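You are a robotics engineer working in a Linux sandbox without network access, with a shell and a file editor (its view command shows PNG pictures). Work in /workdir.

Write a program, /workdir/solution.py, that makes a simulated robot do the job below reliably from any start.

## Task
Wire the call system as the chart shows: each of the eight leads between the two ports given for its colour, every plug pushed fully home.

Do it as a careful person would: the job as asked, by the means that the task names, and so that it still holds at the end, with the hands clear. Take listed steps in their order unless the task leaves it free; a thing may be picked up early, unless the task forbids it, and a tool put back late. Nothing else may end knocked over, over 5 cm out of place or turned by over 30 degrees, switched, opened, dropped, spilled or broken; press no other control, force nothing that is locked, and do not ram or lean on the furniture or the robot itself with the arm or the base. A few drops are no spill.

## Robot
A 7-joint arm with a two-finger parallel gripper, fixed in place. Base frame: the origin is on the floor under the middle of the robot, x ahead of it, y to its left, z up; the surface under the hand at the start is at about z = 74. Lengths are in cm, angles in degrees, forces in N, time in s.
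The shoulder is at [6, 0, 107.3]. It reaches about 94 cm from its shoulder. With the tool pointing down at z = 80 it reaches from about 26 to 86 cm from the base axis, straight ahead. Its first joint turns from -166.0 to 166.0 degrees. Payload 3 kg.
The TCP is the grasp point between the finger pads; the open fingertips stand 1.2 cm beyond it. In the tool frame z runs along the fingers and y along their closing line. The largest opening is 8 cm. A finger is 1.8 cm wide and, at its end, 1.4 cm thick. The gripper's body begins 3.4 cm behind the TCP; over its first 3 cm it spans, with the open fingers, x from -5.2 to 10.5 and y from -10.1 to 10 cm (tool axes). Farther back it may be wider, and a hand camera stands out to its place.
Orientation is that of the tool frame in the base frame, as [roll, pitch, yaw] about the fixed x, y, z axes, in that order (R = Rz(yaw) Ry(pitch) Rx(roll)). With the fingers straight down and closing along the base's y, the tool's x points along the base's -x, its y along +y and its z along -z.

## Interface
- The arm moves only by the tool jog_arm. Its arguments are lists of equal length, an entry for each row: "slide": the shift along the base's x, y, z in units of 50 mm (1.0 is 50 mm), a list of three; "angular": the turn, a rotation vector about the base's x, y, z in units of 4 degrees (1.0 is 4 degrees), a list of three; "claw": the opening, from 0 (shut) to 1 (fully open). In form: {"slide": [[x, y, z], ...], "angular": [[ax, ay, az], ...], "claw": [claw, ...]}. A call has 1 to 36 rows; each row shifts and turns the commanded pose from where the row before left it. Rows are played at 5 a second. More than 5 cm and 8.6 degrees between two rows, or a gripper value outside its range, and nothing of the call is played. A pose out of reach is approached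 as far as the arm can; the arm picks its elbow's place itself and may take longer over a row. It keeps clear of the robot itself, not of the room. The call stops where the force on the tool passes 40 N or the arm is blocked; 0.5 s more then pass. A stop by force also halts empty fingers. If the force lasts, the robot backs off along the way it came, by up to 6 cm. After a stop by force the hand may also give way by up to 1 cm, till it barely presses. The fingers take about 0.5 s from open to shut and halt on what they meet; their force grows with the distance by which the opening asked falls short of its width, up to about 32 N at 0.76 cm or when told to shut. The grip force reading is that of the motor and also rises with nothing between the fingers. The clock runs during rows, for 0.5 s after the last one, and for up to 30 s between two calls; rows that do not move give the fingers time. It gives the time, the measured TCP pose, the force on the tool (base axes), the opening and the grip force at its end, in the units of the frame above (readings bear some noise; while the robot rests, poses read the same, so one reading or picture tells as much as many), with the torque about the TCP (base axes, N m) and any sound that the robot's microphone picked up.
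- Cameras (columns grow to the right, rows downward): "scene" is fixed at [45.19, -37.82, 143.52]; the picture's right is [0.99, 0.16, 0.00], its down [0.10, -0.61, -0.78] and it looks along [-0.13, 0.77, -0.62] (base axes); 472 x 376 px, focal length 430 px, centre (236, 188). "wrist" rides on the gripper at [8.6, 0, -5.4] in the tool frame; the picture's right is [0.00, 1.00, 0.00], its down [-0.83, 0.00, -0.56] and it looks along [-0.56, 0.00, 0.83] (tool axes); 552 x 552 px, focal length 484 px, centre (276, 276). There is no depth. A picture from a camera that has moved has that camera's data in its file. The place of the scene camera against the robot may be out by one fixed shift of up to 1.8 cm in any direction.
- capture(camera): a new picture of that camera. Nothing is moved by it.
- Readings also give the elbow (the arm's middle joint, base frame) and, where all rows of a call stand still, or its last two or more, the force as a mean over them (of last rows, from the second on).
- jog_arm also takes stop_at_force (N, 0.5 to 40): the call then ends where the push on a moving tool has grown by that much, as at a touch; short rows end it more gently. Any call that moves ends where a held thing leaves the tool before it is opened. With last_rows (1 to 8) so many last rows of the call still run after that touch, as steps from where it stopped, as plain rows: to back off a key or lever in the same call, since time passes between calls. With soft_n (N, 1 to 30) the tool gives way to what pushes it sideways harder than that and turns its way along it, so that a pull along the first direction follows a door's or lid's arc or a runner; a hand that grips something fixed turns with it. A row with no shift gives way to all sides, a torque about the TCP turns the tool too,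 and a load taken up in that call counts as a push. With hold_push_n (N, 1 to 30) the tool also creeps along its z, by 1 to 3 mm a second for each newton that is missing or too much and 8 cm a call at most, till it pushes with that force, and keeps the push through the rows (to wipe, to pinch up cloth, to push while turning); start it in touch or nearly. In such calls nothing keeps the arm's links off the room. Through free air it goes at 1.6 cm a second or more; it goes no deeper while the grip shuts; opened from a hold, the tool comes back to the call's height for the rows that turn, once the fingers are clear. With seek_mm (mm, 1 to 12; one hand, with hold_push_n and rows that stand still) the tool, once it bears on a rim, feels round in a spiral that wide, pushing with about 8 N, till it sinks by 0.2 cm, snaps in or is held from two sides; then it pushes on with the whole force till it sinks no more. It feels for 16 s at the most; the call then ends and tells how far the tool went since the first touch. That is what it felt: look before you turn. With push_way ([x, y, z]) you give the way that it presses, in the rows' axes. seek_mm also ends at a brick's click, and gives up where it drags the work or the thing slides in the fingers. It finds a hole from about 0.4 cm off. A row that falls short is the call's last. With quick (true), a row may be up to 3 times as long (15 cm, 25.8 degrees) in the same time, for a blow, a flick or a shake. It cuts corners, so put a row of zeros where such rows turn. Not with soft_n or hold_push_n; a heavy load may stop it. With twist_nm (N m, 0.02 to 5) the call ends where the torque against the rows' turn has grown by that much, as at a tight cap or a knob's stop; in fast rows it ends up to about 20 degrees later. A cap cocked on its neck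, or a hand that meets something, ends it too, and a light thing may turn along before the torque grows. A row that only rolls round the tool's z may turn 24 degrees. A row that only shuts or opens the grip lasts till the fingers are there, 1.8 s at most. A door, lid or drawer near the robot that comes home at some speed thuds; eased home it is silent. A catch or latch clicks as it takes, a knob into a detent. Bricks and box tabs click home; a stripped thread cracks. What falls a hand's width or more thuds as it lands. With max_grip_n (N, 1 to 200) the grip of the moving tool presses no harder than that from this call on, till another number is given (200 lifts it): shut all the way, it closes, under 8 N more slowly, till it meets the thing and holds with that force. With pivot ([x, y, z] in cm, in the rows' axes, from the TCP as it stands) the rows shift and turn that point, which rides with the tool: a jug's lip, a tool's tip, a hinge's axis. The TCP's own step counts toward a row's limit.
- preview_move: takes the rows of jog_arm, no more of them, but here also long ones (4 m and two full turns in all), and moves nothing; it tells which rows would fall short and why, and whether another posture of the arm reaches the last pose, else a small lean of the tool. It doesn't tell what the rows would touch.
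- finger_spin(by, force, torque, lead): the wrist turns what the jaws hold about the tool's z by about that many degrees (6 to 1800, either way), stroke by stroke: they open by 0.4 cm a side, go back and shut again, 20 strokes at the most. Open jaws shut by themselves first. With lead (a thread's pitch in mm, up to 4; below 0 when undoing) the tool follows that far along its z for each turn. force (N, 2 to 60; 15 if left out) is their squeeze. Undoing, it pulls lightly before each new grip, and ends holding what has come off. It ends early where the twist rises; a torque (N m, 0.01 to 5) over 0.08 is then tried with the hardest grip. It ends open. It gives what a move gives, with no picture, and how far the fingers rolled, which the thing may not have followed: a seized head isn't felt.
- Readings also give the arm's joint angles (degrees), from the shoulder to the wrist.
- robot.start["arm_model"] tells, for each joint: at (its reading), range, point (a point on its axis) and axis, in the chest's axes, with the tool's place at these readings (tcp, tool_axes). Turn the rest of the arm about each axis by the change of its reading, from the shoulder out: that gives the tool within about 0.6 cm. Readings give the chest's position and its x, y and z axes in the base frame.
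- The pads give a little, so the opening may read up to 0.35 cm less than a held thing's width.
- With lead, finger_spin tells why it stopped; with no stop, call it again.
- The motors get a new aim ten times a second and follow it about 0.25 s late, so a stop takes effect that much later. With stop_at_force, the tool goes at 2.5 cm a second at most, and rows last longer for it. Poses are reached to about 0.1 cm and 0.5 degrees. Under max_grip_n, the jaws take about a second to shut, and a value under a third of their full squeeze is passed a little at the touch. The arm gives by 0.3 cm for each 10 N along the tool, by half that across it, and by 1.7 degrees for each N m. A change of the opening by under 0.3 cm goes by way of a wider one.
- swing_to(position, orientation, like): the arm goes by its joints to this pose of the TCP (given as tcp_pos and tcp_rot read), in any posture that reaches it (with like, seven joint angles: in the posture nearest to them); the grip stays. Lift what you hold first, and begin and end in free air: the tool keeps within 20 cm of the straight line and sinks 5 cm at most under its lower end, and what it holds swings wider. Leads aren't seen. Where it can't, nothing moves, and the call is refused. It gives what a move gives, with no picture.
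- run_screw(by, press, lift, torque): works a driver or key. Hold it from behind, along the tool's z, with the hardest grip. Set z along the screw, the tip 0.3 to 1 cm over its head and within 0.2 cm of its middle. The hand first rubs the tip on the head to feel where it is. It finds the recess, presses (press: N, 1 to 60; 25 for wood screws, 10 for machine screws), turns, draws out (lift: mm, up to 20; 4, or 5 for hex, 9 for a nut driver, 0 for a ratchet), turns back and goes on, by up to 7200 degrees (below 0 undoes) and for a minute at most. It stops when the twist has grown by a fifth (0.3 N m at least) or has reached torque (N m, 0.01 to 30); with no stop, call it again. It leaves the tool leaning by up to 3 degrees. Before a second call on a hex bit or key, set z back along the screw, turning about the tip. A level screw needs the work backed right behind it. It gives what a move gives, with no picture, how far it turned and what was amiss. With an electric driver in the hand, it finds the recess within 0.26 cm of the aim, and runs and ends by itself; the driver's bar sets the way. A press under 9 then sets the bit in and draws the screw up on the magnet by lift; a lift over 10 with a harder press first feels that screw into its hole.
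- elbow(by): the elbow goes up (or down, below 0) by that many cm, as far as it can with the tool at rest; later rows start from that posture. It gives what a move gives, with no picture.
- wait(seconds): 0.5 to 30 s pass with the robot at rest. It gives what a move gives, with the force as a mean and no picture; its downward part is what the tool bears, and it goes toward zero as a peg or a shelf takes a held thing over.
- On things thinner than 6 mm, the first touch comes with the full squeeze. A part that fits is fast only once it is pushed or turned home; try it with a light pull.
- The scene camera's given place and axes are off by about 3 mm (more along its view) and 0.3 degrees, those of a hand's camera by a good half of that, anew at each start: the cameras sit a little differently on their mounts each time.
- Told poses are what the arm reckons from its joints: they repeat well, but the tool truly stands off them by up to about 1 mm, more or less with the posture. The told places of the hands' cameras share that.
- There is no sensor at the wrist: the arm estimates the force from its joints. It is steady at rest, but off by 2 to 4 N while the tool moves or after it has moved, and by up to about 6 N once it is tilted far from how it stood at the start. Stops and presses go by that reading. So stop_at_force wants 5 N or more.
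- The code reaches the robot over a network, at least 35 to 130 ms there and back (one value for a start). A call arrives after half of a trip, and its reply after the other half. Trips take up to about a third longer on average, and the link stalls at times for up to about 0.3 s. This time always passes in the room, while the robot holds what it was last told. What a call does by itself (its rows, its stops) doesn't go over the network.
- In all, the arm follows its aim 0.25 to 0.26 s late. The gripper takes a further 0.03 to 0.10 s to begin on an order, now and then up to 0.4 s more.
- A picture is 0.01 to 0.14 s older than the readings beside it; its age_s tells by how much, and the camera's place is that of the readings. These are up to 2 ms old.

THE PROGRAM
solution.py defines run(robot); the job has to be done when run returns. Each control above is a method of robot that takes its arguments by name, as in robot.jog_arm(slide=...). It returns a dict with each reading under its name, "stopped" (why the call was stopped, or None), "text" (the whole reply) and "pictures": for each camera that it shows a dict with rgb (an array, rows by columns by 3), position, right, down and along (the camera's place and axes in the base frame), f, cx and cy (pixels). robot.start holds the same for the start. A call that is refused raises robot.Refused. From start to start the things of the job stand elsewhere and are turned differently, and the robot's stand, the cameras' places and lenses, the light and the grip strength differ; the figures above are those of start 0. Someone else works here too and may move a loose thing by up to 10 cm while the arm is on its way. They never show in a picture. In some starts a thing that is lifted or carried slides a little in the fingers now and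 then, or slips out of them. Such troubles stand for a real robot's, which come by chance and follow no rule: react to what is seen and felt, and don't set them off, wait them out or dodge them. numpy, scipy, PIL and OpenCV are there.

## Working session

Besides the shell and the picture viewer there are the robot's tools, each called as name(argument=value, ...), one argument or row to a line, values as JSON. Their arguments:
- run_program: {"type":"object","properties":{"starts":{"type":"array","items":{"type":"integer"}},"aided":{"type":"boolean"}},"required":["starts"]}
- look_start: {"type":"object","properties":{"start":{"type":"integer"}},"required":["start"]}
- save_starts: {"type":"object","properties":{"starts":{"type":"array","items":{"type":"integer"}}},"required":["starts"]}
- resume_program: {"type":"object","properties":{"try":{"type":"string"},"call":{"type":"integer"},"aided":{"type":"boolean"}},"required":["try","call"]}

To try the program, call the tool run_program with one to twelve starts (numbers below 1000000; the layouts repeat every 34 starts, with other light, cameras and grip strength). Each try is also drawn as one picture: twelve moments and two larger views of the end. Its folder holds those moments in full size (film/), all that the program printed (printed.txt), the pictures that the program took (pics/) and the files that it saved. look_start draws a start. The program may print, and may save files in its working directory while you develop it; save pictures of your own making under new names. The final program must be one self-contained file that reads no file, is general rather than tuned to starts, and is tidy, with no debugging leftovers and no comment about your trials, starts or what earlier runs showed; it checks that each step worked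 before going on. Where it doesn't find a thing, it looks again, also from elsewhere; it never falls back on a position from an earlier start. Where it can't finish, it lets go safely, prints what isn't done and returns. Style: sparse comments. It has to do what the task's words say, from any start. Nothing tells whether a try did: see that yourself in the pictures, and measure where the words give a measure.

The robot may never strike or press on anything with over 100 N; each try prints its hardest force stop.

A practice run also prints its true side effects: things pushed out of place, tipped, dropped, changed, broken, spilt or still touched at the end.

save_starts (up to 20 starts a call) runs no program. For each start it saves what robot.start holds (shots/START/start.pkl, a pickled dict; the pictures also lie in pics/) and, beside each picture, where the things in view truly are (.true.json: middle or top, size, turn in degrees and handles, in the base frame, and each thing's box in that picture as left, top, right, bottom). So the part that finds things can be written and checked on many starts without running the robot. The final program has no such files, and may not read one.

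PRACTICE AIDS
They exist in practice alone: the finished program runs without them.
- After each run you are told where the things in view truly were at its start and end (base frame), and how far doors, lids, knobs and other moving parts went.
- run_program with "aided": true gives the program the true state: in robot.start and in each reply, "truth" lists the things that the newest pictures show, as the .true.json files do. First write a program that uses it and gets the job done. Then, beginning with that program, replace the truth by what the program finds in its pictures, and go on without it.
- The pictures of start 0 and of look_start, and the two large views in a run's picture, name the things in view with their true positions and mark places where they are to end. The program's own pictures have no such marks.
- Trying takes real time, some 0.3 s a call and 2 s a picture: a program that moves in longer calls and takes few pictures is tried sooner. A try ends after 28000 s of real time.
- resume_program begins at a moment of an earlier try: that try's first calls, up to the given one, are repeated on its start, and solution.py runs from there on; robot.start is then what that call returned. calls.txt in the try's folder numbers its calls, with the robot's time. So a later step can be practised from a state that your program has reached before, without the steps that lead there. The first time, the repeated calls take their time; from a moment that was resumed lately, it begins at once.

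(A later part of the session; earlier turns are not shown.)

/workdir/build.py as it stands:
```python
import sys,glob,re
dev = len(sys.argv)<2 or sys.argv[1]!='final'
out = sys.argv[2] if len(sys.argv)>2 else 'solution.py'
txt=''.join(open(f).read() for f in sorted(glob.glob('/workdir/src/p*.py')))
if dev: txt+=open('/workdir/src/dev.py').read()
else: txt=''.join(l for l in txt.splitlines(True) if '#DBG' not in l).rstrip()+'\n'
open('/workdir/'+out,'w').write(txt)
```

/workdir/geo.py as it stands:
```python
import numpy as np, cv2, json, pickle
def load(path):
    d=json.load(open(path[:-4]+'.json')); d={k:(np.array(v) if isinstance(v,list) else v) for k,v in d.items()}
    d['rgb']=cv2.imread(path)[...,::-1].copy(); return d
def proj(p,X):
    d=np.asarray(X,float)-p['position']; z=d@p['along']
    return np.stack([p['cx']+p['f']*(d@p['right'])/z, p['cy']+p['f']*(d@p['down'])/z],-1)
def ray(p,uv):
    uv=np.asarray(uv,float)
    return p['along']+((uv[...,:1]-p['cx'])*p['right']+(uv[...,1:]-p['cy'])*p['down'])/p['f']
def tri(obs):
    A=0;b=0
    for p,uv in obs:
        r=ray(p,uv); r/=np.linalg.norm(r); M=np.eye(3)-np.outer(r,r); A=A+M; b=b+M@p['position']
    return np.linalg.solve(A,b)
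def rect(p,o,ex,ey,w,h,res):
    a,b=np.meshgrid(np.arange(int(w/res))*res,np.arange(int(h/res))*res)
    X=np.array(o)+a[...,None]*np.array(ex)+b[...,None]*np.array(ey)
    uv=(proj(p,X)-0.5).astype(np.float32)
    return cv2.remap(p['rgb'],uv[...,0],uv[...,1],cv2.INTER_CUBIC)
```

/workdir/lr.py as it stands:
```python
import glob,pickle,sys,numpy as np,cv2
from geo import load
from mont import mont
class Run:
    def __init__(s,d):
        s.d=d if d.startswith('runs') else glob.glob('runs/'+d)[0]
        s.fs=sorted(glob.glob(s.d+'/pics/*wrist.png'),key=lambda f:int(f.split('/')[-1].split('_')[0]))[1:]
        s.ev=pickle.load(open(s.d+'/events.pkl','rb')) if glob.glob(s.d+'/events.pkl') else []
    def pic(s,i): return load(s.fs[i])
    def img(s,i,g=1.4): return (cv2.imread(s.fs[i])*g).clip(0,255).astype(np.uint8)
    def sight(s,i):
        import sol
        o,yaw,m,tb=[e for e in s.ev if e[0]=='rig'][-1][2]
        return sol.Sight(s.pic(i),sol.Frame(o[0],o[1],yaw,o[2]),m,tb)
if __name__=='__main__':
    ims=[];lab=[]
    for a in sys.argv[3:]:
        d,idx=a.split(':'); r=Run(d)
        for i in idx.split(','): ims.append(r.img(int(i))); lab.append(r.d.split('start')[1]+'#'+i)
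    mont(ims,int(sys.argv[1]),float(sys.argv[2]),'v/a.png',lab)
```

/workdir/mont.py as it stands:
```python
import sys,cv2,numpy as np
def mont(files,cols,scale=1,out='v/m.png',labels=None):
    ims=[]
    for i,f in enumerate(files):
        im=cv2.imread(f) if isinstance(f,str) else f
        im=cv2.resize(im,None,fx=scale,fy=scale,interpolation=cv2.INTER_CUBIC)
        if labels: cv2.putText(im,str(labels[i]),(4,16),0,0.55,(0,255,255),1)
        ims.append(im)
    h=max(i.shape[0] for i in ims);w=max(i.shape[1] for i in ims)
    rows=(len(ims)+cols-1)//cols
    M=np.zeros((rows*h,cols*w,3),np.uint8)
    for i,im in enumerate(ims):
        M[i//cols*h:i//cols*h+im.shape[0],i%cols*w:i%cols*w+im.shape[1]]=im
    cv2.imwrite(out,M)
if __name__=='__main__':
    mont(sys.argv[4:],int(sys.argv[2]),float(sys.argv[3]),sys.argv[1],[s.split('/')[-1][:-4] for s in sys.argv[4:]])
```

run_program(
  starts=[305,339,245,202,172,175,178,179,184,187,188,193],
)

```text
start 305: the program ran to its end; ended at 2818 s after 1452 calls; force stops 0; side effects: none; picture: runs/049_start305/film.png
truly, at the start (base frame, cm): white lead middle [3.2, 54.0, 74.3]; white plug middle [6.5, 65.7, 74.6], turned -24.0 degrees; white plug middle [10.1, 63.6, 74.6], turned -23.0 degrees; pink lead middle [13.1, 60.9, 74.4]; pink plug middle [19.6, 71.1, 74.6], turned -44.0 degrees; pink plug middle [22.9, 68.3, 74.6], turned -43.0 degrees; purple lead middle [19.1, 53.5, 74.3]; purple plug middle [28.6, 60.9, 74.6], turned -63.0 degrees; purple plug middle [30.6, 57.0, 74.6], turned -63.0 degrees; green lead middle [26.6, 46.4, 74.3]; green plug middle [35.2, 55.2, 74.6], turned -55.0 degrees; green plug middle [37.7, 51.6, 74.6], turned -55.0 degrees; red lead middle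 [35.0, 34.1, 74.3]; red plug middle [40.8, 44.6, 74.6], turned -39.0 degrees; red plug middle [44.2, 41.9, 74.6], turned -39.0 degrees; blue lead middle [47.2, 25.3, 74.3]
truly, at the end (base frame, cm): white lead middle [6.3, 57.0, 74.3]; white plug middle [5.4, 68.9, 74.6], turned -8.0 degrees; white plug middle [7.5, 68.5, 74.6], turned 6.0 degrees; pink lead middle [12.9, 66.9, 75.5]; pink plug middle [15.8, 80.2, 77.5], turned -45.0 degrees; pink plug middle [25.0, 71.0, 77.5], turned -45.0 degrees; purple lead middle [21.8, 60.7, 76.0]; purple plug middle [18.8, 76.8, 77.5], turned -45.0 degrees; purple plug middle [36.7, 58.9, 77.5], turned -46.0 degrees; green lead middle [27.3, 53.6, 75.7]; green plug middle [28.0, 68.0, 77.5], turned -45.0 degrees; red lead middle [50.2, 31.2, 76.1]; blue lead middle [44.3, 36.0, 75.9]; orange lead middle [55.4, 24.8, 76.0]; yellow lead middle [57.6, 22.9, 76.0]
Not done: white plug in sound USB, white plug in computer USB

start 339: the program ran to its end; ended at 1096 s after 564 calls; force stops 0; side effects: none; picture: runs/049_start339/film.png
truly, at the start (base frame, cm): white lead middle [3.2, 54.0, 74.3]; white plug middle [6.5, 65.7, 74.6], turned -24.0 degrees; white plug middle [10.1, 63.6, 74.6], turned -23.0 degrees; pink lead middle [13.1, 60.9, 74.4]; pink plug middle [19.6, 71.1, 74.6], turned -44.0 degrees; pink plug middle [22.9, 68.3, 74.6], turned -43.0 degrees; purple lead middle [19.1, 53.5, 74.3]; purple plug middle [28.6, 60.9, 74.6], turned -63.0 degrees; purple plug middle [30.6, 57.0, 74.6], turned -63.0 degrees; green lead middle [26.6, 46.4, 74.3]; green plug middle [35.2, 55.2, 74.6], turned -55.0 degrees; green plug middle [37.7, 51.6, 74.6], turned -55.0 degrees; red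 lead middle [35.0, 34.1, 74.3]; red plug middle [40.8, 44.6, 74.6], turned -39.0 degrees; red plug middle [44.2, 41.9, 74.6], turned -39.0 degrees; blue lead middle [47.2, 25.3, 74.3]
truly, at the end (base frame, cm): white lead middle [26.9, 53.0, 75.9]; white plug middle [30.8, 64.9, 77.6], turned -45.0 degrees; white plug middle [39.8, 55.8, 77.5], turned -45.0 degrees; pink lead middle [12.4, 67.1, 75.7]; pink plug middle [15.8, 80.2, 77.5], turned -44.0 degrees; pink plug middle [25.0, 71.0, 77.5], turned -45.0 degrees; purple lead middle [22.2, 60.6, 76.0]; purple plug middle [18.9, 76.8, 77.5], turned -44.0 degrees; purple plug middle [36.8, 58.9, 77.5], turned -45.0 degrees; green lead middle [26.7, 55.4, 75.6]; green plug middle [28.0, 68.0, 77.5], turned -45.0 degrees; green plug middle [43.0, 53.0, 77.5], turned -46.0 degrees; red lead middle [51.1, 32.8, 76.3]; red plug middle [49.0, 46.7, 77.5], turned -45.0 degrees; red plug middle [66.2, 29.5, 77.5], turned -46.0 degrees; blue lead middle [51.5, 37.0, 77.5]
All eight leads are plugged in.

start 245: the program ran to its end; ended at 1411 s after 657 calls; force stops 1, the hardest at 40 N; side effects: none; picture: runs/049_start245/film.png
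truly, at the start (base frame, cm): white lead middle [3.5, 46.9, 74.3]; white plug middle [6.7, 58.8, 74.6], turned -24.0 degrees; white plug middle [10.2, 56.4, 74.6], turned -25.0 degrees; pink lead middle [11.0, 52.1, 74.3]; pink plug middle [20.3, 59.8, 74.6], turned -59.0 degrees; pink plug middle [22.7, 56.1, 74.6], turned -59.0 degrees; purple lead middle [19.8, 43.5, 74.3]; purple plug middle [26.6, 53.4, 74.6], turned -45.0 degrees; purple plug middle [29.7, 50.2, 74.6], turned -45.0 degrees; green lead middle [31.0, 31.8, 74.4]; green plug middle [30.9, 43.8, 74.6], turned -13.0 degrees; green plug middle [34.2, 43.6, 74.6], turned -3.0 degrees; red lead middle [32.6, 30.1, 74.4]; red plug middle [40.2, 39.9, 74.6], turned -52.0 degrees; red plug middle [42.6, 36.0, 74.6], turned -42.0 degrees; blue lead middle [36.4, 21.5, 74.3]
truly, at the end (base frame, cm): white lead middle [27.7, 44.9, 76.3]; white plug middle [39.8, 48.8, 77.5], turned 135.0 degrees; white plug middle [30.8, 57.8, 77.5], turned 135.0 degrees; pink lead middle [12.3, 60.2, 75.7]; pink plug middle [15.8, 73.1, 77.5], turned -45.0 degrees; pink plug middle [25.0, 63.9, 77.5], turned -45.0 degrees; purple lead middle [20.9, 54.0, 75.7]; purple plug middle [18.8, 69.8, 77.5], turned -45.0 degrees; purple plug middle [36.8, 51.8, 77.5], turned -46.0 degrees; green lead middle [28.3, 45.7, 75.6]; green plug middle [28.0, 61.0, 77.5], turned -45.0 degrees; green plug middle [43.1, 45.9, 77.5], turned -45.0 degrees; red lead middle [51.0, 23.6, 76.0]; red plug middle [49.0, 39.6, 77.5], turned -45.0 degrees; red plug middle [66.2, 22.4, 77.5], turned -45.0 degrees; blue lead middle [42.7, 29.8, 75.7]
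All eight leads are plugged in.

start 202: the program ran to its end; ended at 941 s after 442 calls; force stops 0; side effects: none; picture: runs/049_start202/film.png
truly, at the start (base frame, cm): white lead middle [1.3, 58.0, 74.3]; white plug middle [9.8, 66.4, 74.6], turned -56.0 degrees; white plug middle [12.3, 62.8, 74.6], turned -56.0 degrees; pink lead middle [18.6, 52.2, 74.3]; pink plug middle [22.4, 64.2, 74.6], turned -31.0 degrees; pink plug middle [26.2, 61.4, 74.6], turned -27.0 degrees; purple lead middle [18.0, 42.9, 74.4]; purple plug middle [26.9, 50.3, 74.6], turned -61.0 degrees; purple plug middle [29.1, 47.9, 74.6], turned -61.0 degrees; green lead middle [32.2, 40.6, 74.3]; green plug middle [38.7, 51.0, 74.6], turned -42.0 degrees; green plug middle [41.9, 48.0, 74.6], turned -42.0 degrees; red lead middle [34.4, 32.7, 74.3]; red plug middle [41.7, 42.3, 74.6], turned -48.0 degrees; red plug middle [44.6, 39.1, 74.6], turned -48.0 degrees; blue lead middle [47.3, 24.5, 74.3]
truly, at the end (base frame, cm): white lead middle [29.7, 51.0, 75.7]; white plug middle [34.2, 61.3, 77.4], turned -46.0 degrees; pink lead middle [21.7, 62.5, 76.5]; pink plug middle [19.3, 76.6, 77.5], turned -44.0 degrees; pink plug middle [28.6, 67.4, 77.5], turned -45.0 degrees; purple lead middle [25.5, 57.1, 75.8]; purple plug middle [22.4, 73.3, 77.5], turned -45.0 degrees; purple plug middle [40.3, 55.3, 77.5], turned -46.0 degrees; green lead middle [31.5, 49.3, 75.8]; green plug middle [31.5, 64.5, 77.5], turned -45.0 degrees; red lead middle [53.1, 29.0, 76.4]; red plug middle [69.8, 25.9, 77.5], turned -46.0 degrees; orange lead middle [60.5, 18.9, 75.8]; orange plug middle [64.5, 31.2, 77.5], turned -45.0 degrees; orange plug middle [72.7, 23.0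, 77.5], turned -45.0 degrees; yellow lead middle [61.1, 19.5, 75.8]
All eight leads are plugged in.

start 172: the program ran to its end; ended at 989 s after 501 calls; force stops 0; side effects: none; picture: runs/049_start172/film.png
truly, at the start (base frame, cm): white lead middle [35.0, 40.2, 74.2]; white plug middle [44.5, 47.5, 74.6], turned -63.0 degrees; white plug middle [46.5, 43.6, 74.6], turned -63.0 degrees; pink lead middle [44.8, 44.2, 74.7]; pink plug middle [57.0, 44.1, 74.6], turned -102.0 degrees; pink plug middle [56.1, 39.8, 74.6], turned -102.0 degrees; purple lead middle [47.2, 19.3, 74.4]; purple plug middle [57.9, 24.4, 74.6], turned -74.0 degrees; purple plug middle [59.2, 20.2, 74.6], turned -73.0 degrees; green lead middle [36.6, 17.8, 74.5]; green plug middle [48.6, 18.3, 74.6], turned -97.0 degrees; green plug middle [48.6, 15.0, 74.6], turned -93.0 degrees; red lead middle [39.3, 12.5, 74.3]; red plug middle [51.1, 10.0, 74.6], turned -111.0 degrees; red plug middle [49.5, 6.4, 74.6], turned -107.0 degrees; blue lead middle [40.0, -3.4, 74.3]
truly, at the end (base frame, cm): white lead middle [51.3, 22.9, 75.9]; white plug middle [62.6, 29.1, 77.5], turned -90.0 degrees; white plug middle [62.6, 16.3, 77.5], turned -90.0 degrees; pink lead middle [51.2, 43.8, 75.9]; pink plug middle [62.9, 50.5, 77.5], turned -90.0 degrees; pink plug middle [62.9, 37.5, 77.5], turned -90.0 degrees; purple lead middle [52.9, 33.2, 75.9]; purple plug middle [62.6, 46.0, 77.5], turned -90.0 degrees; purple plug middle [62.6, 20.7, 77.5], turned -90.0 degrees; green lead middle [52.1, 22.7, 75.8]; green plug middle [62.9, 33.3, 77.5], turned -90.0 degrees; green plug middle [62.9, 12.0, 77.5], turned -90.0 degrees; red lead middle [52.6, -8.9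, 76.2]; red plug middle [62.7, 3.4, 77.6], turned -89.0 degrees; red plug middle [62.7, -21.0, 77.5], turned -90.0 degrees; blue lead middle [51.3, 1.3, 75.7]
All eight leads are plugged in.

start 175: the program ran to its end; ended at 1312 s after 637 calls; force stops 0; side effects: none; picture: runs/049_start175/film.png
truly, at the start (base frame, cm): white lead middle [6.9, 57.4, 74.3]; white plug middle [12.5, 68.0, 74.6], turned -38.0 degrees; white plug middle [16.0, 65.3, 74.6], turned -38.0 degrees; pink lead middle [10.3, 51.5, 74.6]; pink plug middle [21.2, 56.7, 74.6], turned 117.0 degrees; pink plug middle [22.0, 52.8, 74.6], turned 93.0 degrees; purple lead middle [21.2, 45.4, 74.3]; purple plug middle [32.3, 49.3, 74.6], turned -79.0 degrees; purple plug middle [33.3, 45.0, 74.6], turned -81.0 degrees; green lead middle [31.0, 25.7, 74.3]; green plug middle [34.0, 37.7, 74.6], turned -25.0 degrees; green plug middle [37.8, 35.8, 74.6], turned -26.0 degrees; red lead middle [34.7, 23.4, 74.4]; red plug middle [41.4, 33.3, 74.6], turned -40.0 degrees; red plug middle [44.4, 30.7, 74.6], turned -45.0 degrees; blue lead middle [47.5, 19.7, 74.3]
truly, at the end (base frame, cm): white lead middle [30.5, 42.0, 75.8]; white plug middle [34.3, 54.3, 77.5], turned -45.0 degrees; white plug middle [43.4, 45.2, 77.5], turned -45.0 degrees; pink lead middle [16.6, 57.0, 76.0]; pink plug middle [19.4, 69.6, 77.5], turned 135.0 degrees; pink plug middle [28.6, 60.4, 77.5], turned 135.0 degrees; purple lead middle [24.0, 51.0, 75.8]; purple plug middle [22.4, 66.2, 77.5], turned -45.0 degrees; purple plug middle [40.3, 48.3, 77.5], turned -46.0 degrees; green lead middle [32.8, 43.5, 75.9]; green plug middle [31.5, 57.4, 77.5], turned 135.0 degrees; green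 plug middle [46.6, 42.4, 77.5], turned 135.0 degrees; red lead middle [54.6, 20.1, 76.0]; red plug middle [52.5, 36.1, 77.6], turned -45.0 degrees; red plug middle [69.8, 18.9, 77.5], turned -45.0 degrees; blue lead middle [46.0, 26.5, 75.8]
All eight leads are plugged in.

start 178: the program ran to its end; ended at 1084 s after 549 calls; force stops 0; side effects: none; picture: runs/049_start178/film.png
truly, at the start (base frame, cm): white lead middle [1.3, 54.1, 74.2]; white plug middle [7.4, 64.4, 74.6], turned -41.0 degrees; white plug middle [10.7, 61.6, 74.6], turned -41.0 degrees; pink lead middle [14.3, 60.2, 74.3]; pink plug middle [21.4, 70.3, 74.6], turned -49.0 degrees; pink plug middle [24.3, 67.0, 74.6], turned -49.0 degrees; purple lead middle [17.9, 47.4, 74.3]; purple plug middle [25.0, 57.0, 74.6], turned -47.0 degrees; purple plug middle [28.0, 53.8, 74.6], turned -47.0 degrees; green lead middle [29.3, 35.9, 74.4]; green plug middle [31.7, 47.8, 74.6], turned -20.0 degrees; green plug middle [35.8, 46.4, 74.6], turned -20.0 degrees; red lead middle [39.6, 34.7, 74.5]; red plug middle [47.6, 43.7, 74.6], turned -58.0 degrees; red plug middle [49.9, 39.9, 74.6], turned -58.0 degrees; blue lead middle [32.3, 28.6, 74.3]
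truly, at the end (base frame, cm): white lead middle [27.4, 52.2, 75.9]; white plug middle [30.8, 64.9, 77.5], turned -45.0 degrees; white plug middle [39.8, 55.8, 77.5], turned -45.0 degrees; pink lead middle [12.5, 67.0, 75.7]; pink plug middle [15.8, 80.2, 77.5], turned -45.0 degrees; pink plug middle [25.0, 71.0, 77.5], turned -45.0 degrees; purple lead middle [21.0, 60.9, 75.8]; purple plug middle [18.8, 76.8, 77.5], turned -45.0 degrees; purple plug middle [36.8, 58.9, 77.5], turned -45.0 degrees; green lead middle [31.4, 51.4, 76.1]; green plug middle [28.0, 68.0, 77.5], turned -44.0 degrees; green plug middle [43.0, 52.9, 77.5], turned -45.0 degrees; red lead middle [49.7, 32.5, 76.6]; red plug middle [49.0, 46.7, 77.5], turned -45.0 degrees; red plug middle [66.2, 29.5, 77.5], turned -45.0 degrees; blue lead middle [42.3, 40.3, 76.2]
All eight leads are plugged in.

start 179: the program ran to its end; ended at 1021 s after 492 calls; force stops 1, the hardest at 40 N; side effects: none; picture: runs/049_start179/film.png
truly, at the start (base frame, cm): white lead middle [-6.3, 55.9, 74.2]; white plug middle [1.8, 64.8, 74.6], turned -53.0 degrees; white plug middle [4.5, 61.3, 74.6], turned -53.0 degrees; pink lead middle [4.5, 54.3, 74.3]; pink plug middle [13.1, 63.0, 74.6], turned -55.0 degrees; pink plug middle [15.6, 59.4, 74.6], turned -55.0 degrees; purple lead middle [13.5, 44.7, 74.3]; purple plug middle [22.4, 52.8, 74.6], turned -59.0 degrees; purple plug middle [24.7, 49.0, 74.6], turned -59.0 degrees; green lead middle [21.3, 38.0, 74.3]; green plug middle [29.9, 46.7, 74.6], turned -55.0 degrees; green plug middle [32.4, 43.1, 74.6], turned -55.0 degrees; red lead middle [31.0, 33.2, 74.3]; red plug middle [38.1, 42.9, 74.6], turned -46.0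 degrees; red plug middle [41.1, 39.6, 74.6], turned -47.0 degrees; blue lead middle [29.0, 26.6, 74.4]
truly, at the end (base frame, cm): white lead middle [23.7, 49.3, 75.6]; white plug middle [27.2, 61.4, 77.5], turned -45.0 degrees; white plug middle [36.3, 52.3, 77.5], turned -45.0 degrees; pink lead middle [11.8, 62.0, 75.8]; pink plug middle [12.3, 76.6, 77.5], turned -44.0 degrees; pink plug middle [21.5, 67.4, 77.5], turned -45.0 degrees; purple lead middle [18.0, 57.1, 75.9]; purple plug middle [15.3, 73.3, 77.5], turned -44.0 degrees; purple plug middle [33.3, 55.3, 77.5], turned -45.0 degrees; green lead middle [24.5, 49.3, 75.7]; green plug middle [24.5, 64.5, 77.5], turned -45.0 degrees; green plug middle [39.5, 49.4, 77.5], turned -45.0 degrees; red lead middle [47.0, 27.4, 76.2]; red plug middle [45.4, 43.2, 77.6], turned -44.0 degrees; red plug middle [62.7, 25.9, 77.5], turned -45.0 degrees; blue lead middle [38.9, 33.6, 75.7]
All eight leads are plugged in.

start 184: the program ran to its end; ended at 1028 s after 517 calls; force stops 0; side effects: none; picture: runs/049_start184/film.png
truly, at the start (base frame, cm): white lead middle [10.9, 51.0, 74.2]; white plug middle [12.4, 62.9, 74.6], turned -18.0 degrees; white plug middle [16.6, 61.6, 74.6], turned -18.0 degrees; pink lead middle [14.6, 65.4, 74.6]; pink plug middle [25.2, 71.2, 74.6], turned -71.0 degrees; pink plug middle [26.7, 67.0, 74.6], turned -71.0 degrees; purple lead middle [24.1, 50.7, 74.3]; purple plug middle [31.9, 59.8, 74.6], turned -51.0 degrees; purple plug middle [34.7, 56.4, 74.6], turned -51.0 degrees; green lead middle [31.8, 43.7, 74.3]; green plug middle [39.0, 53.6, 74.6], turned -47.0 degrees; green plug middle [42.0, 50.4, 74.6], turned -47.0 degrees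; red lead middle [38.6, 38.5, 74.3]; red plug middle [48.4, 45.6, 74.6], turned -65.0 degrees; red plug middle [50.2, 41.6, 74.6], turned -65.0 degrees; blue lead middle [49.0, 25.1, 74.3]
truly, at the end (base frame, cm): white lead middle [34.4, 52.2, 75.8]; white plug middle [37.9, 64.9, 77.5], turned -45.0 degrees; pink lead middle [19.5, 67.1, 75.8]; pink plug middle [22.9, 80.2, 77.5], turned -45.0 degrees; pink plug middle [32.1, 71.0, 77.5], turned -45.0 degrees; purple lead middle [29.4, 60.4, 76.2]; purple plug middle [25.9, 76.8, 77.5], turned -45.0 degrees; purple plug middle [43.9, 58.9, 77.5], turned -45.0 degrees; green lead middle [33.8, 55.0, 75.8]; green plug middle [35.1, 68.0, 77.5], turned -45.0 degrees; red lead middle [57.4, 31.2, 76.1]; red plug middle [73.3, 29.5, 77.5], turned -46.0 degrees; blue lead middle [49.8, 36.9, 75.7]; blue plug middle [62.2, 40.8, 77.5], turned -45.0 degrees; orange lead middle [63.6, 23.0, 75.6]; orange plug middle [68.0, 34.8, 77.5], turned -45.0 degrees
All eight leads are plugged in.

start 187: the program ran to its end; ended at 1206 s after 615 calls; force stops 0; side effects: none; picture: runs/049_start187/film.png
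truly, at the start (base frame, cm): white lead middle [6.5, 58.0, 74.2]; white plug middle [11.8, 68.8, 74.6], turned -35.0 degrees; white plug middle [15.1, 66.3, 74.6], turned -40.0 degrees; pink lead middle [10.9, 53.0, 74.4]; pink plug middle [21.7, 58.9, 74.6], turned -71.0 degrees; pink plug middle [22.9, 54.8, 74.6], turned -70.0 degrees; purple lead middle [27.8, 48.6, 74.3]; purple plug middle [31.6, 59.7, 74.6], turned -33.0 degrees; purple plug middle [35.6, 57.9, 74.6], turned -34.0 degrees; green lead middle [28.2, 41.6, 74.4]; green plug middle [36.3, 49.7, 74.6], turned -56.0 degrees; green plug middle [40.0, 46.8, 74.6], turned -63.0 degrees; red lead middle [40.5, 36.4, 74.3]; red plug middle [46.2, 47.0, 74.6], turned -39.0 degrees; red plug middle [49.7, 44.2, 74.6], turned -39.0 degrees; blue lead middle [46.8, 31.5, 74.3]
truly, at the end (base frame, cm): white lead middle [33.9, 55.6, 76.1]; white plug middle [37.9, 64.9, 77.5], turned -45.0 degrees; white plug middle [46.9, 55.8, 77.4], turned -45.0 degrees; pink lead middle [25.5, 65.3, 75.9]; pink plug middle [22.9, 80.1, 77.5], turned -43.0 degrees; pink plug middle [32.1, 70.9, 77.5], turned -44.0 degrees; purple lead middle [28.2, 61.0, 76.2]; purple plug middle [25.9, 76.8, 77.5], turned -45.0 degrees; purple plug middle [43.9, 58.9, 77.5], turned -45.0 degrees; green lead middle [35.5, 52.6, 75.7]; green plug middle [35.1, 68.0, 77.5], turned -45.0 degrees; green plug middle [50.1, 53.0, 77.5], turned -45.0 degrees; red lead middle [57.6, 31.0, 76.2]; red plug middle [56.1, 46.7, 77.5], turned -44.0 degrees; red plug middle [73.3, 29.5, 77.5], turned -45.0 degrees; blue lead middle [49.7, 36.9, 75.7]
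All eight leads are plugged in.

start 188: the program ran to its end; ended at 930 s after 469 calls; force stops 0; side effects: none; picture: runs/049_start188/film.png
truly, at the start (base frame, cm): white lead middle [6.6, 61.0, 74.3]; white plug middle [13.1, 71.1, 74.6], turned -43.0 degrees; white plug middle [16.3, 68.1, 74.6], turned -43.0 degrees; pink lead middle [8.9, 52.1, 74.3]; pink plug middle [19.8, 57.7, 74.6], turned -73.0 degrees; pink plug middle [21.1, 53.4, 74.6], turned -73.0 degrees; purple lead middle [22.0, 44.2, 74.3]; purple plug middle [29.1, 53.8, 74.6], turned -47.0 degrees; purple plug middle [32.1, 50.6, 74.6], turned -47.0 degrees; green lead middle [33.4, 40.1, 74.3]; green plug middle [40.8, 49.9, 74.6], turned -47.0 degrees; green plug middle [43.8, 46.7, 74.6], turned -47.0 degrees; red lead middle [35.1, 30.6, 74.3]; red plug middle [42.0, 40.5, 74.6], turned -46.0 degrees; red plug middle [45.1, 37.4, 74.6], turned -46.0 degrees; blue lead middle [47.9, 24.6, 74.3]
truly, at the end (base frame, cm): white lead middle [30.8, 48.7, 75.8]; white plug middle [34.3, 61.3, 77.6], turned -45.0 degrees; pink lead middle [15.9, 63.7, 75.6]; pink plug middle [19.4, 76.6, 77.5], turned -45.0 degrees; purple lead middle [24.7, 57.3, 75.9]; purple plug middle [22.4, 73.3, 77.5], turned -44.0 degrees; purple plug middle [40.3, 55.3, 77.5], turned -46.0 degrees; green lead middle [31.5, 49.4, 75.7]; green plug middle [46.6, 49.4, 77.5], turned -45.0 degrees; red lead middle [57.6, 26.5, 76.6]; red plug middle [52.5, 43.2, 77.5], turned -45.0 degrees; red plug middle [69.8, 25.9, 77.4], turned -44.0 degrees; blue lead middle [48.6, 34.3, 76.1]; blue plug middle [49.6, 46.3, 77.5], turned -44.0 degrees; blue plug middle [58.7, 37.3, 77.5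], turned -45.0 degrees; orange lead middle [59.4, 20.3, 75.8]
All eight leads are plugged in.

start 193: the program ran to its end; ended at 962 s after 460 calls; force stops 0; side effects: none; picture: runs/049_start193/film.png
truly, at the start (base frame, cm): white lead middle [37.4, 54.5, 74.3]; white plug middle [49.3, 55.8, 74.6], turned -94.0 degrees; white plug middle [49.0, 51.4, 74.6], turned -94.0 degrees; pink lead middle [47.0, 48.3, 74.3]; pink plug middle [59.4, 48.4, 74.6], turned -105.0 degrees; pink plug middle [58.3, 44.2, 74.6], turned -105.0 degrees; purple lead middle [41.7, 30.7, 74.3]; purple plug middle [53.5, 33.0, 74.6], turned -89.0 degrees; purple plug middle [53.5, 28.6, 74.6], turned -89.0 degrees; green lead middle [44.9, 18.0, 74.3]; green plug middle [54.8, 24.0, 74.6], turned -58.0 degrees; green plug middle [57.2, 20.3, 74.6], turned -58.0 degrees; red lead middle [38.6, 11.3, 74.3]; red plug middle [49.6, 16.1, 74.6], turned -77.0 degrees; red plug middle [50.6, 11.8, 74.6], turned -77.0 degrees; blue lead middle [47.1, 4.3, 74.3]
truly, at the end (base frame, cm): white lead middle [53.0, 26.4, 76.6]; white plug middle [62.6, 34.1, 77.5], turned -90.0 degrees; white plug middle [62.6, 21.3, 77.6], turned -90.0 degrees; pink lead middle [51.3, 48.3, 75.7]; pink plug middle [62.9, 55.5, 77.5], turned -90.0 degrees; pink plug middle [62.9, 42.5, 77.5], turned -90.0 degrees; purple lead middle [53.4, 37.0, 76.1]; purple plug middle [62.6, 51.0, 77.6], turned -89.0 degrees; purple plug middle [62.6, 25.6, 77.5], turned -90.0 degrees; green lead middle [52.9, 30.3, 75.9]; green plug middle [62.9, 38.3, 77.5], turned -90.0 degrees; green plug middle [62.9, 17.1, 77.5], turned -91.0 degrees; red lead middle [52.9, -2.3, 76.3];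 red plug middle [62.7, 8.5, 77.5], turned -91.0 degrees; red plug middle [62.7, -15.9, 77.5], turned -91.0 degrees; blue lead middle [51.8, 4.2, 75.9]
All eight leads are plugged in.
```

```bash
cd /workdir && cp -r src src_v11; python3 sl.py '049_start305' | cut -c1-230
```

```text
== runs/049_start305/log.txt ['2808', '#557']
   14 #3  order (yellow orange red blue pink green purple white)
  ok: yellow yellow orange
   195 #29 orange 1 #32(-13.7 -22.2 0.6 y25 p-0 r-0) g1.96 #35p0.96@-16 -24 b3.1
  ok: red red blue
   368 #55 blue 1 #58(-7.4 -10.5 0.5 y33 p1 r-3) g4.48 #61p1.22@-11 -13 b4.1 #64p1.09@-19 -21 b16.6
  ok: pink pink green green purple
   644 #90 purple 1 #93(-2.4 10.4 0.6 y-17 p4 r-3) g5.05 #96p0.10@-6 12 b4.1 TAKE0.36 spot -9 18
   690 #98 purple 1 #101(-2.4 10.2 0.6 y-36 p3 r-0) g5.06 #104p0.19@-6 13 b4.6 TAKE0.36 spot -15 11 !F(-17 13 2)
   736 #106 purple 1 #109(-5.6 7.5 0.5 y-30 p-1 r-0) g2.90 #112p0.07@-9 9 b3.6 PULL OUT sender VIDEO g0.00 TAKE1.92 !POP(-4 35 4) LIFTED [-23.95 24.88 14.23] spot -20 24
  ok: purple purple
   937 #129 white 1 not seen close not seen close
   957 #137 orange 2 #140(-10.0 -18.4 0.6 y50 p-2 r-1) g0.93 TAKE0.00
  ok: orange*
   1044 #153 blue 1 #156(-6.8 -9.6 0.5 y54 p-0 r-6) g5.62 #159p0.28@-10 -14 b5.6 TAKE0.36 spot -17 1 !F(-14 -10 2)
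   1090 #161 blue 1 #164(-9.2 -7.9 0.5 y47 p-2 r-4) g4.34 #167p1.40@-12 -10 b3.6 #170p1.07@-19 -21 b16.6 TAKE0.34
   1140 #172 blue 1 #175(-9.1 -8.4 0.5 y53 p-2 r-3) g4.03 #178p0.85@-13 -13 b6.1 PULL OUT hub NET 1 g0.00 TAKE1.53 !POP(-5 -16 4) LIFTED [-24.09 -11.05 14.00] spot -20 -11
   1243 #185 blue 1 #188(-17.4 -9.3 0.5 y19 p4 r7) g34.99 #191(-19.9 -10.4 1.5 y7 p15 r10) g0.23 TAKE1.85 diagonal 1.85 light 0.00 !F(-21 -11 3) pressed 0.00 [0.03 -0.03 0.04] (-1.30 1.30 2.60) flattened 0.00 LOST
   1292 #193 blue 1 #196(-17.6 -6.6 0.6 y19 p-4 r-1) g40.40 #199(-20.3 -7.6 1.6 y26 p20 r4) gnone #202p0.56@-26 -10 b9.6 TAKE0.34 spot -12 -3
  ok: blue
   1405 #210 blue 1 #213(-11.8 -3.2 0.5 y32 p-1 r-3) g2.36 #216p0.28@-14 -5 b2.6 TAKE0.57 spot -22 -3
  ok: blue
   1500 #223 white 1 not seen close not seen close
   1552 #237 white 8 not seen close not seen close
   1609 #251 white 8 not seen close not seen close
   1670 #265 white 8 not seen close not seen close
   1728 #279 white 8 not seen close not seen close
   1784 #293 white 8 not seen close not seen close
   1843 #307 white 8 not seen close not seen close
   1900 #321 white 8 not seen close not seen close
   1957 #335 white 8 not seen close not seen close
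   2014 #349 white 8 not seen close not seen close
   2072 #363 white 8 not seen close not seen close
   2133 #377 white 8 not seen close not seen close
   2192 #391 white 8 not seen close not seen close
   2252 #405 white 8 not seen close not seen close
   2311 #419 white 8 not seen close not seen close
   2370 #433 white 8 not seen close not seen close
   2423 #447 white 8 not seen close not seen close
   2482 #461 white 8 not seen close not seen close
   2541 #475 white 8 not seen close not seen close
   2597 #489 white 8 not seen close not seen close
   2647 #503 white 8 not seen close not seen close
   2697 #517 white 8 not seen close not seen close
   2748 #531 white 8 not seen close not seen close !reach SWING !reach
```

```bash
cd /workdir && ls && wc -l src/*.py && python3 build.py dev sol.py && python3 lr.py 4 0.8 049_start305:129,130,131,132,133,134,135
```

```text
ba.py
ba2.py
build.py
cal.pkl
coarse.py
endm.py
exp.py
exp_hook.py
exp_lift.py
exp_press.py
fin.py
final_v1.py
geo.py
hk.py
keep_dev.py
lib0.py
lr.py
mkexp.py
mont.py
obs.pkl
obs2.pkl
ov.py
pics
plugs.pkl
ports.py
rough.pkl
runs
s126.py
seq.py
shots
sl.py
sol.py
solution.py
src
src_v1
src_v10
src_v11
src_v2
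src_v3
src_v4
src_v5
src_v6
src_v7
src_v8
src_v9
st1.py
st2.py
start0
t1.py
t10.py
t11.py
t12.py
t13.py
t14.py
t15.py
t16.py
t17.py
t18.py
t19.py
t2.py
t20.py
t21.py
t22.py
t23.py
t24.py
t25.py
t26.py
t27.py
t28.py
t29.py
t3.py
t30.pkl
t30.py
t31.py
t32.pkl
t32.py
t4.py
t5.py
t6.py
t7.py
t8.py
t9.py
unused.py
v
vg.py
   43 src/dev.py
  109 src/p0_base.py
  126 src/p1_rack.py
  310 src/p2_see.py
  258 src/p3_arm.py
  636 src/p4_job.py
 1482 total
```

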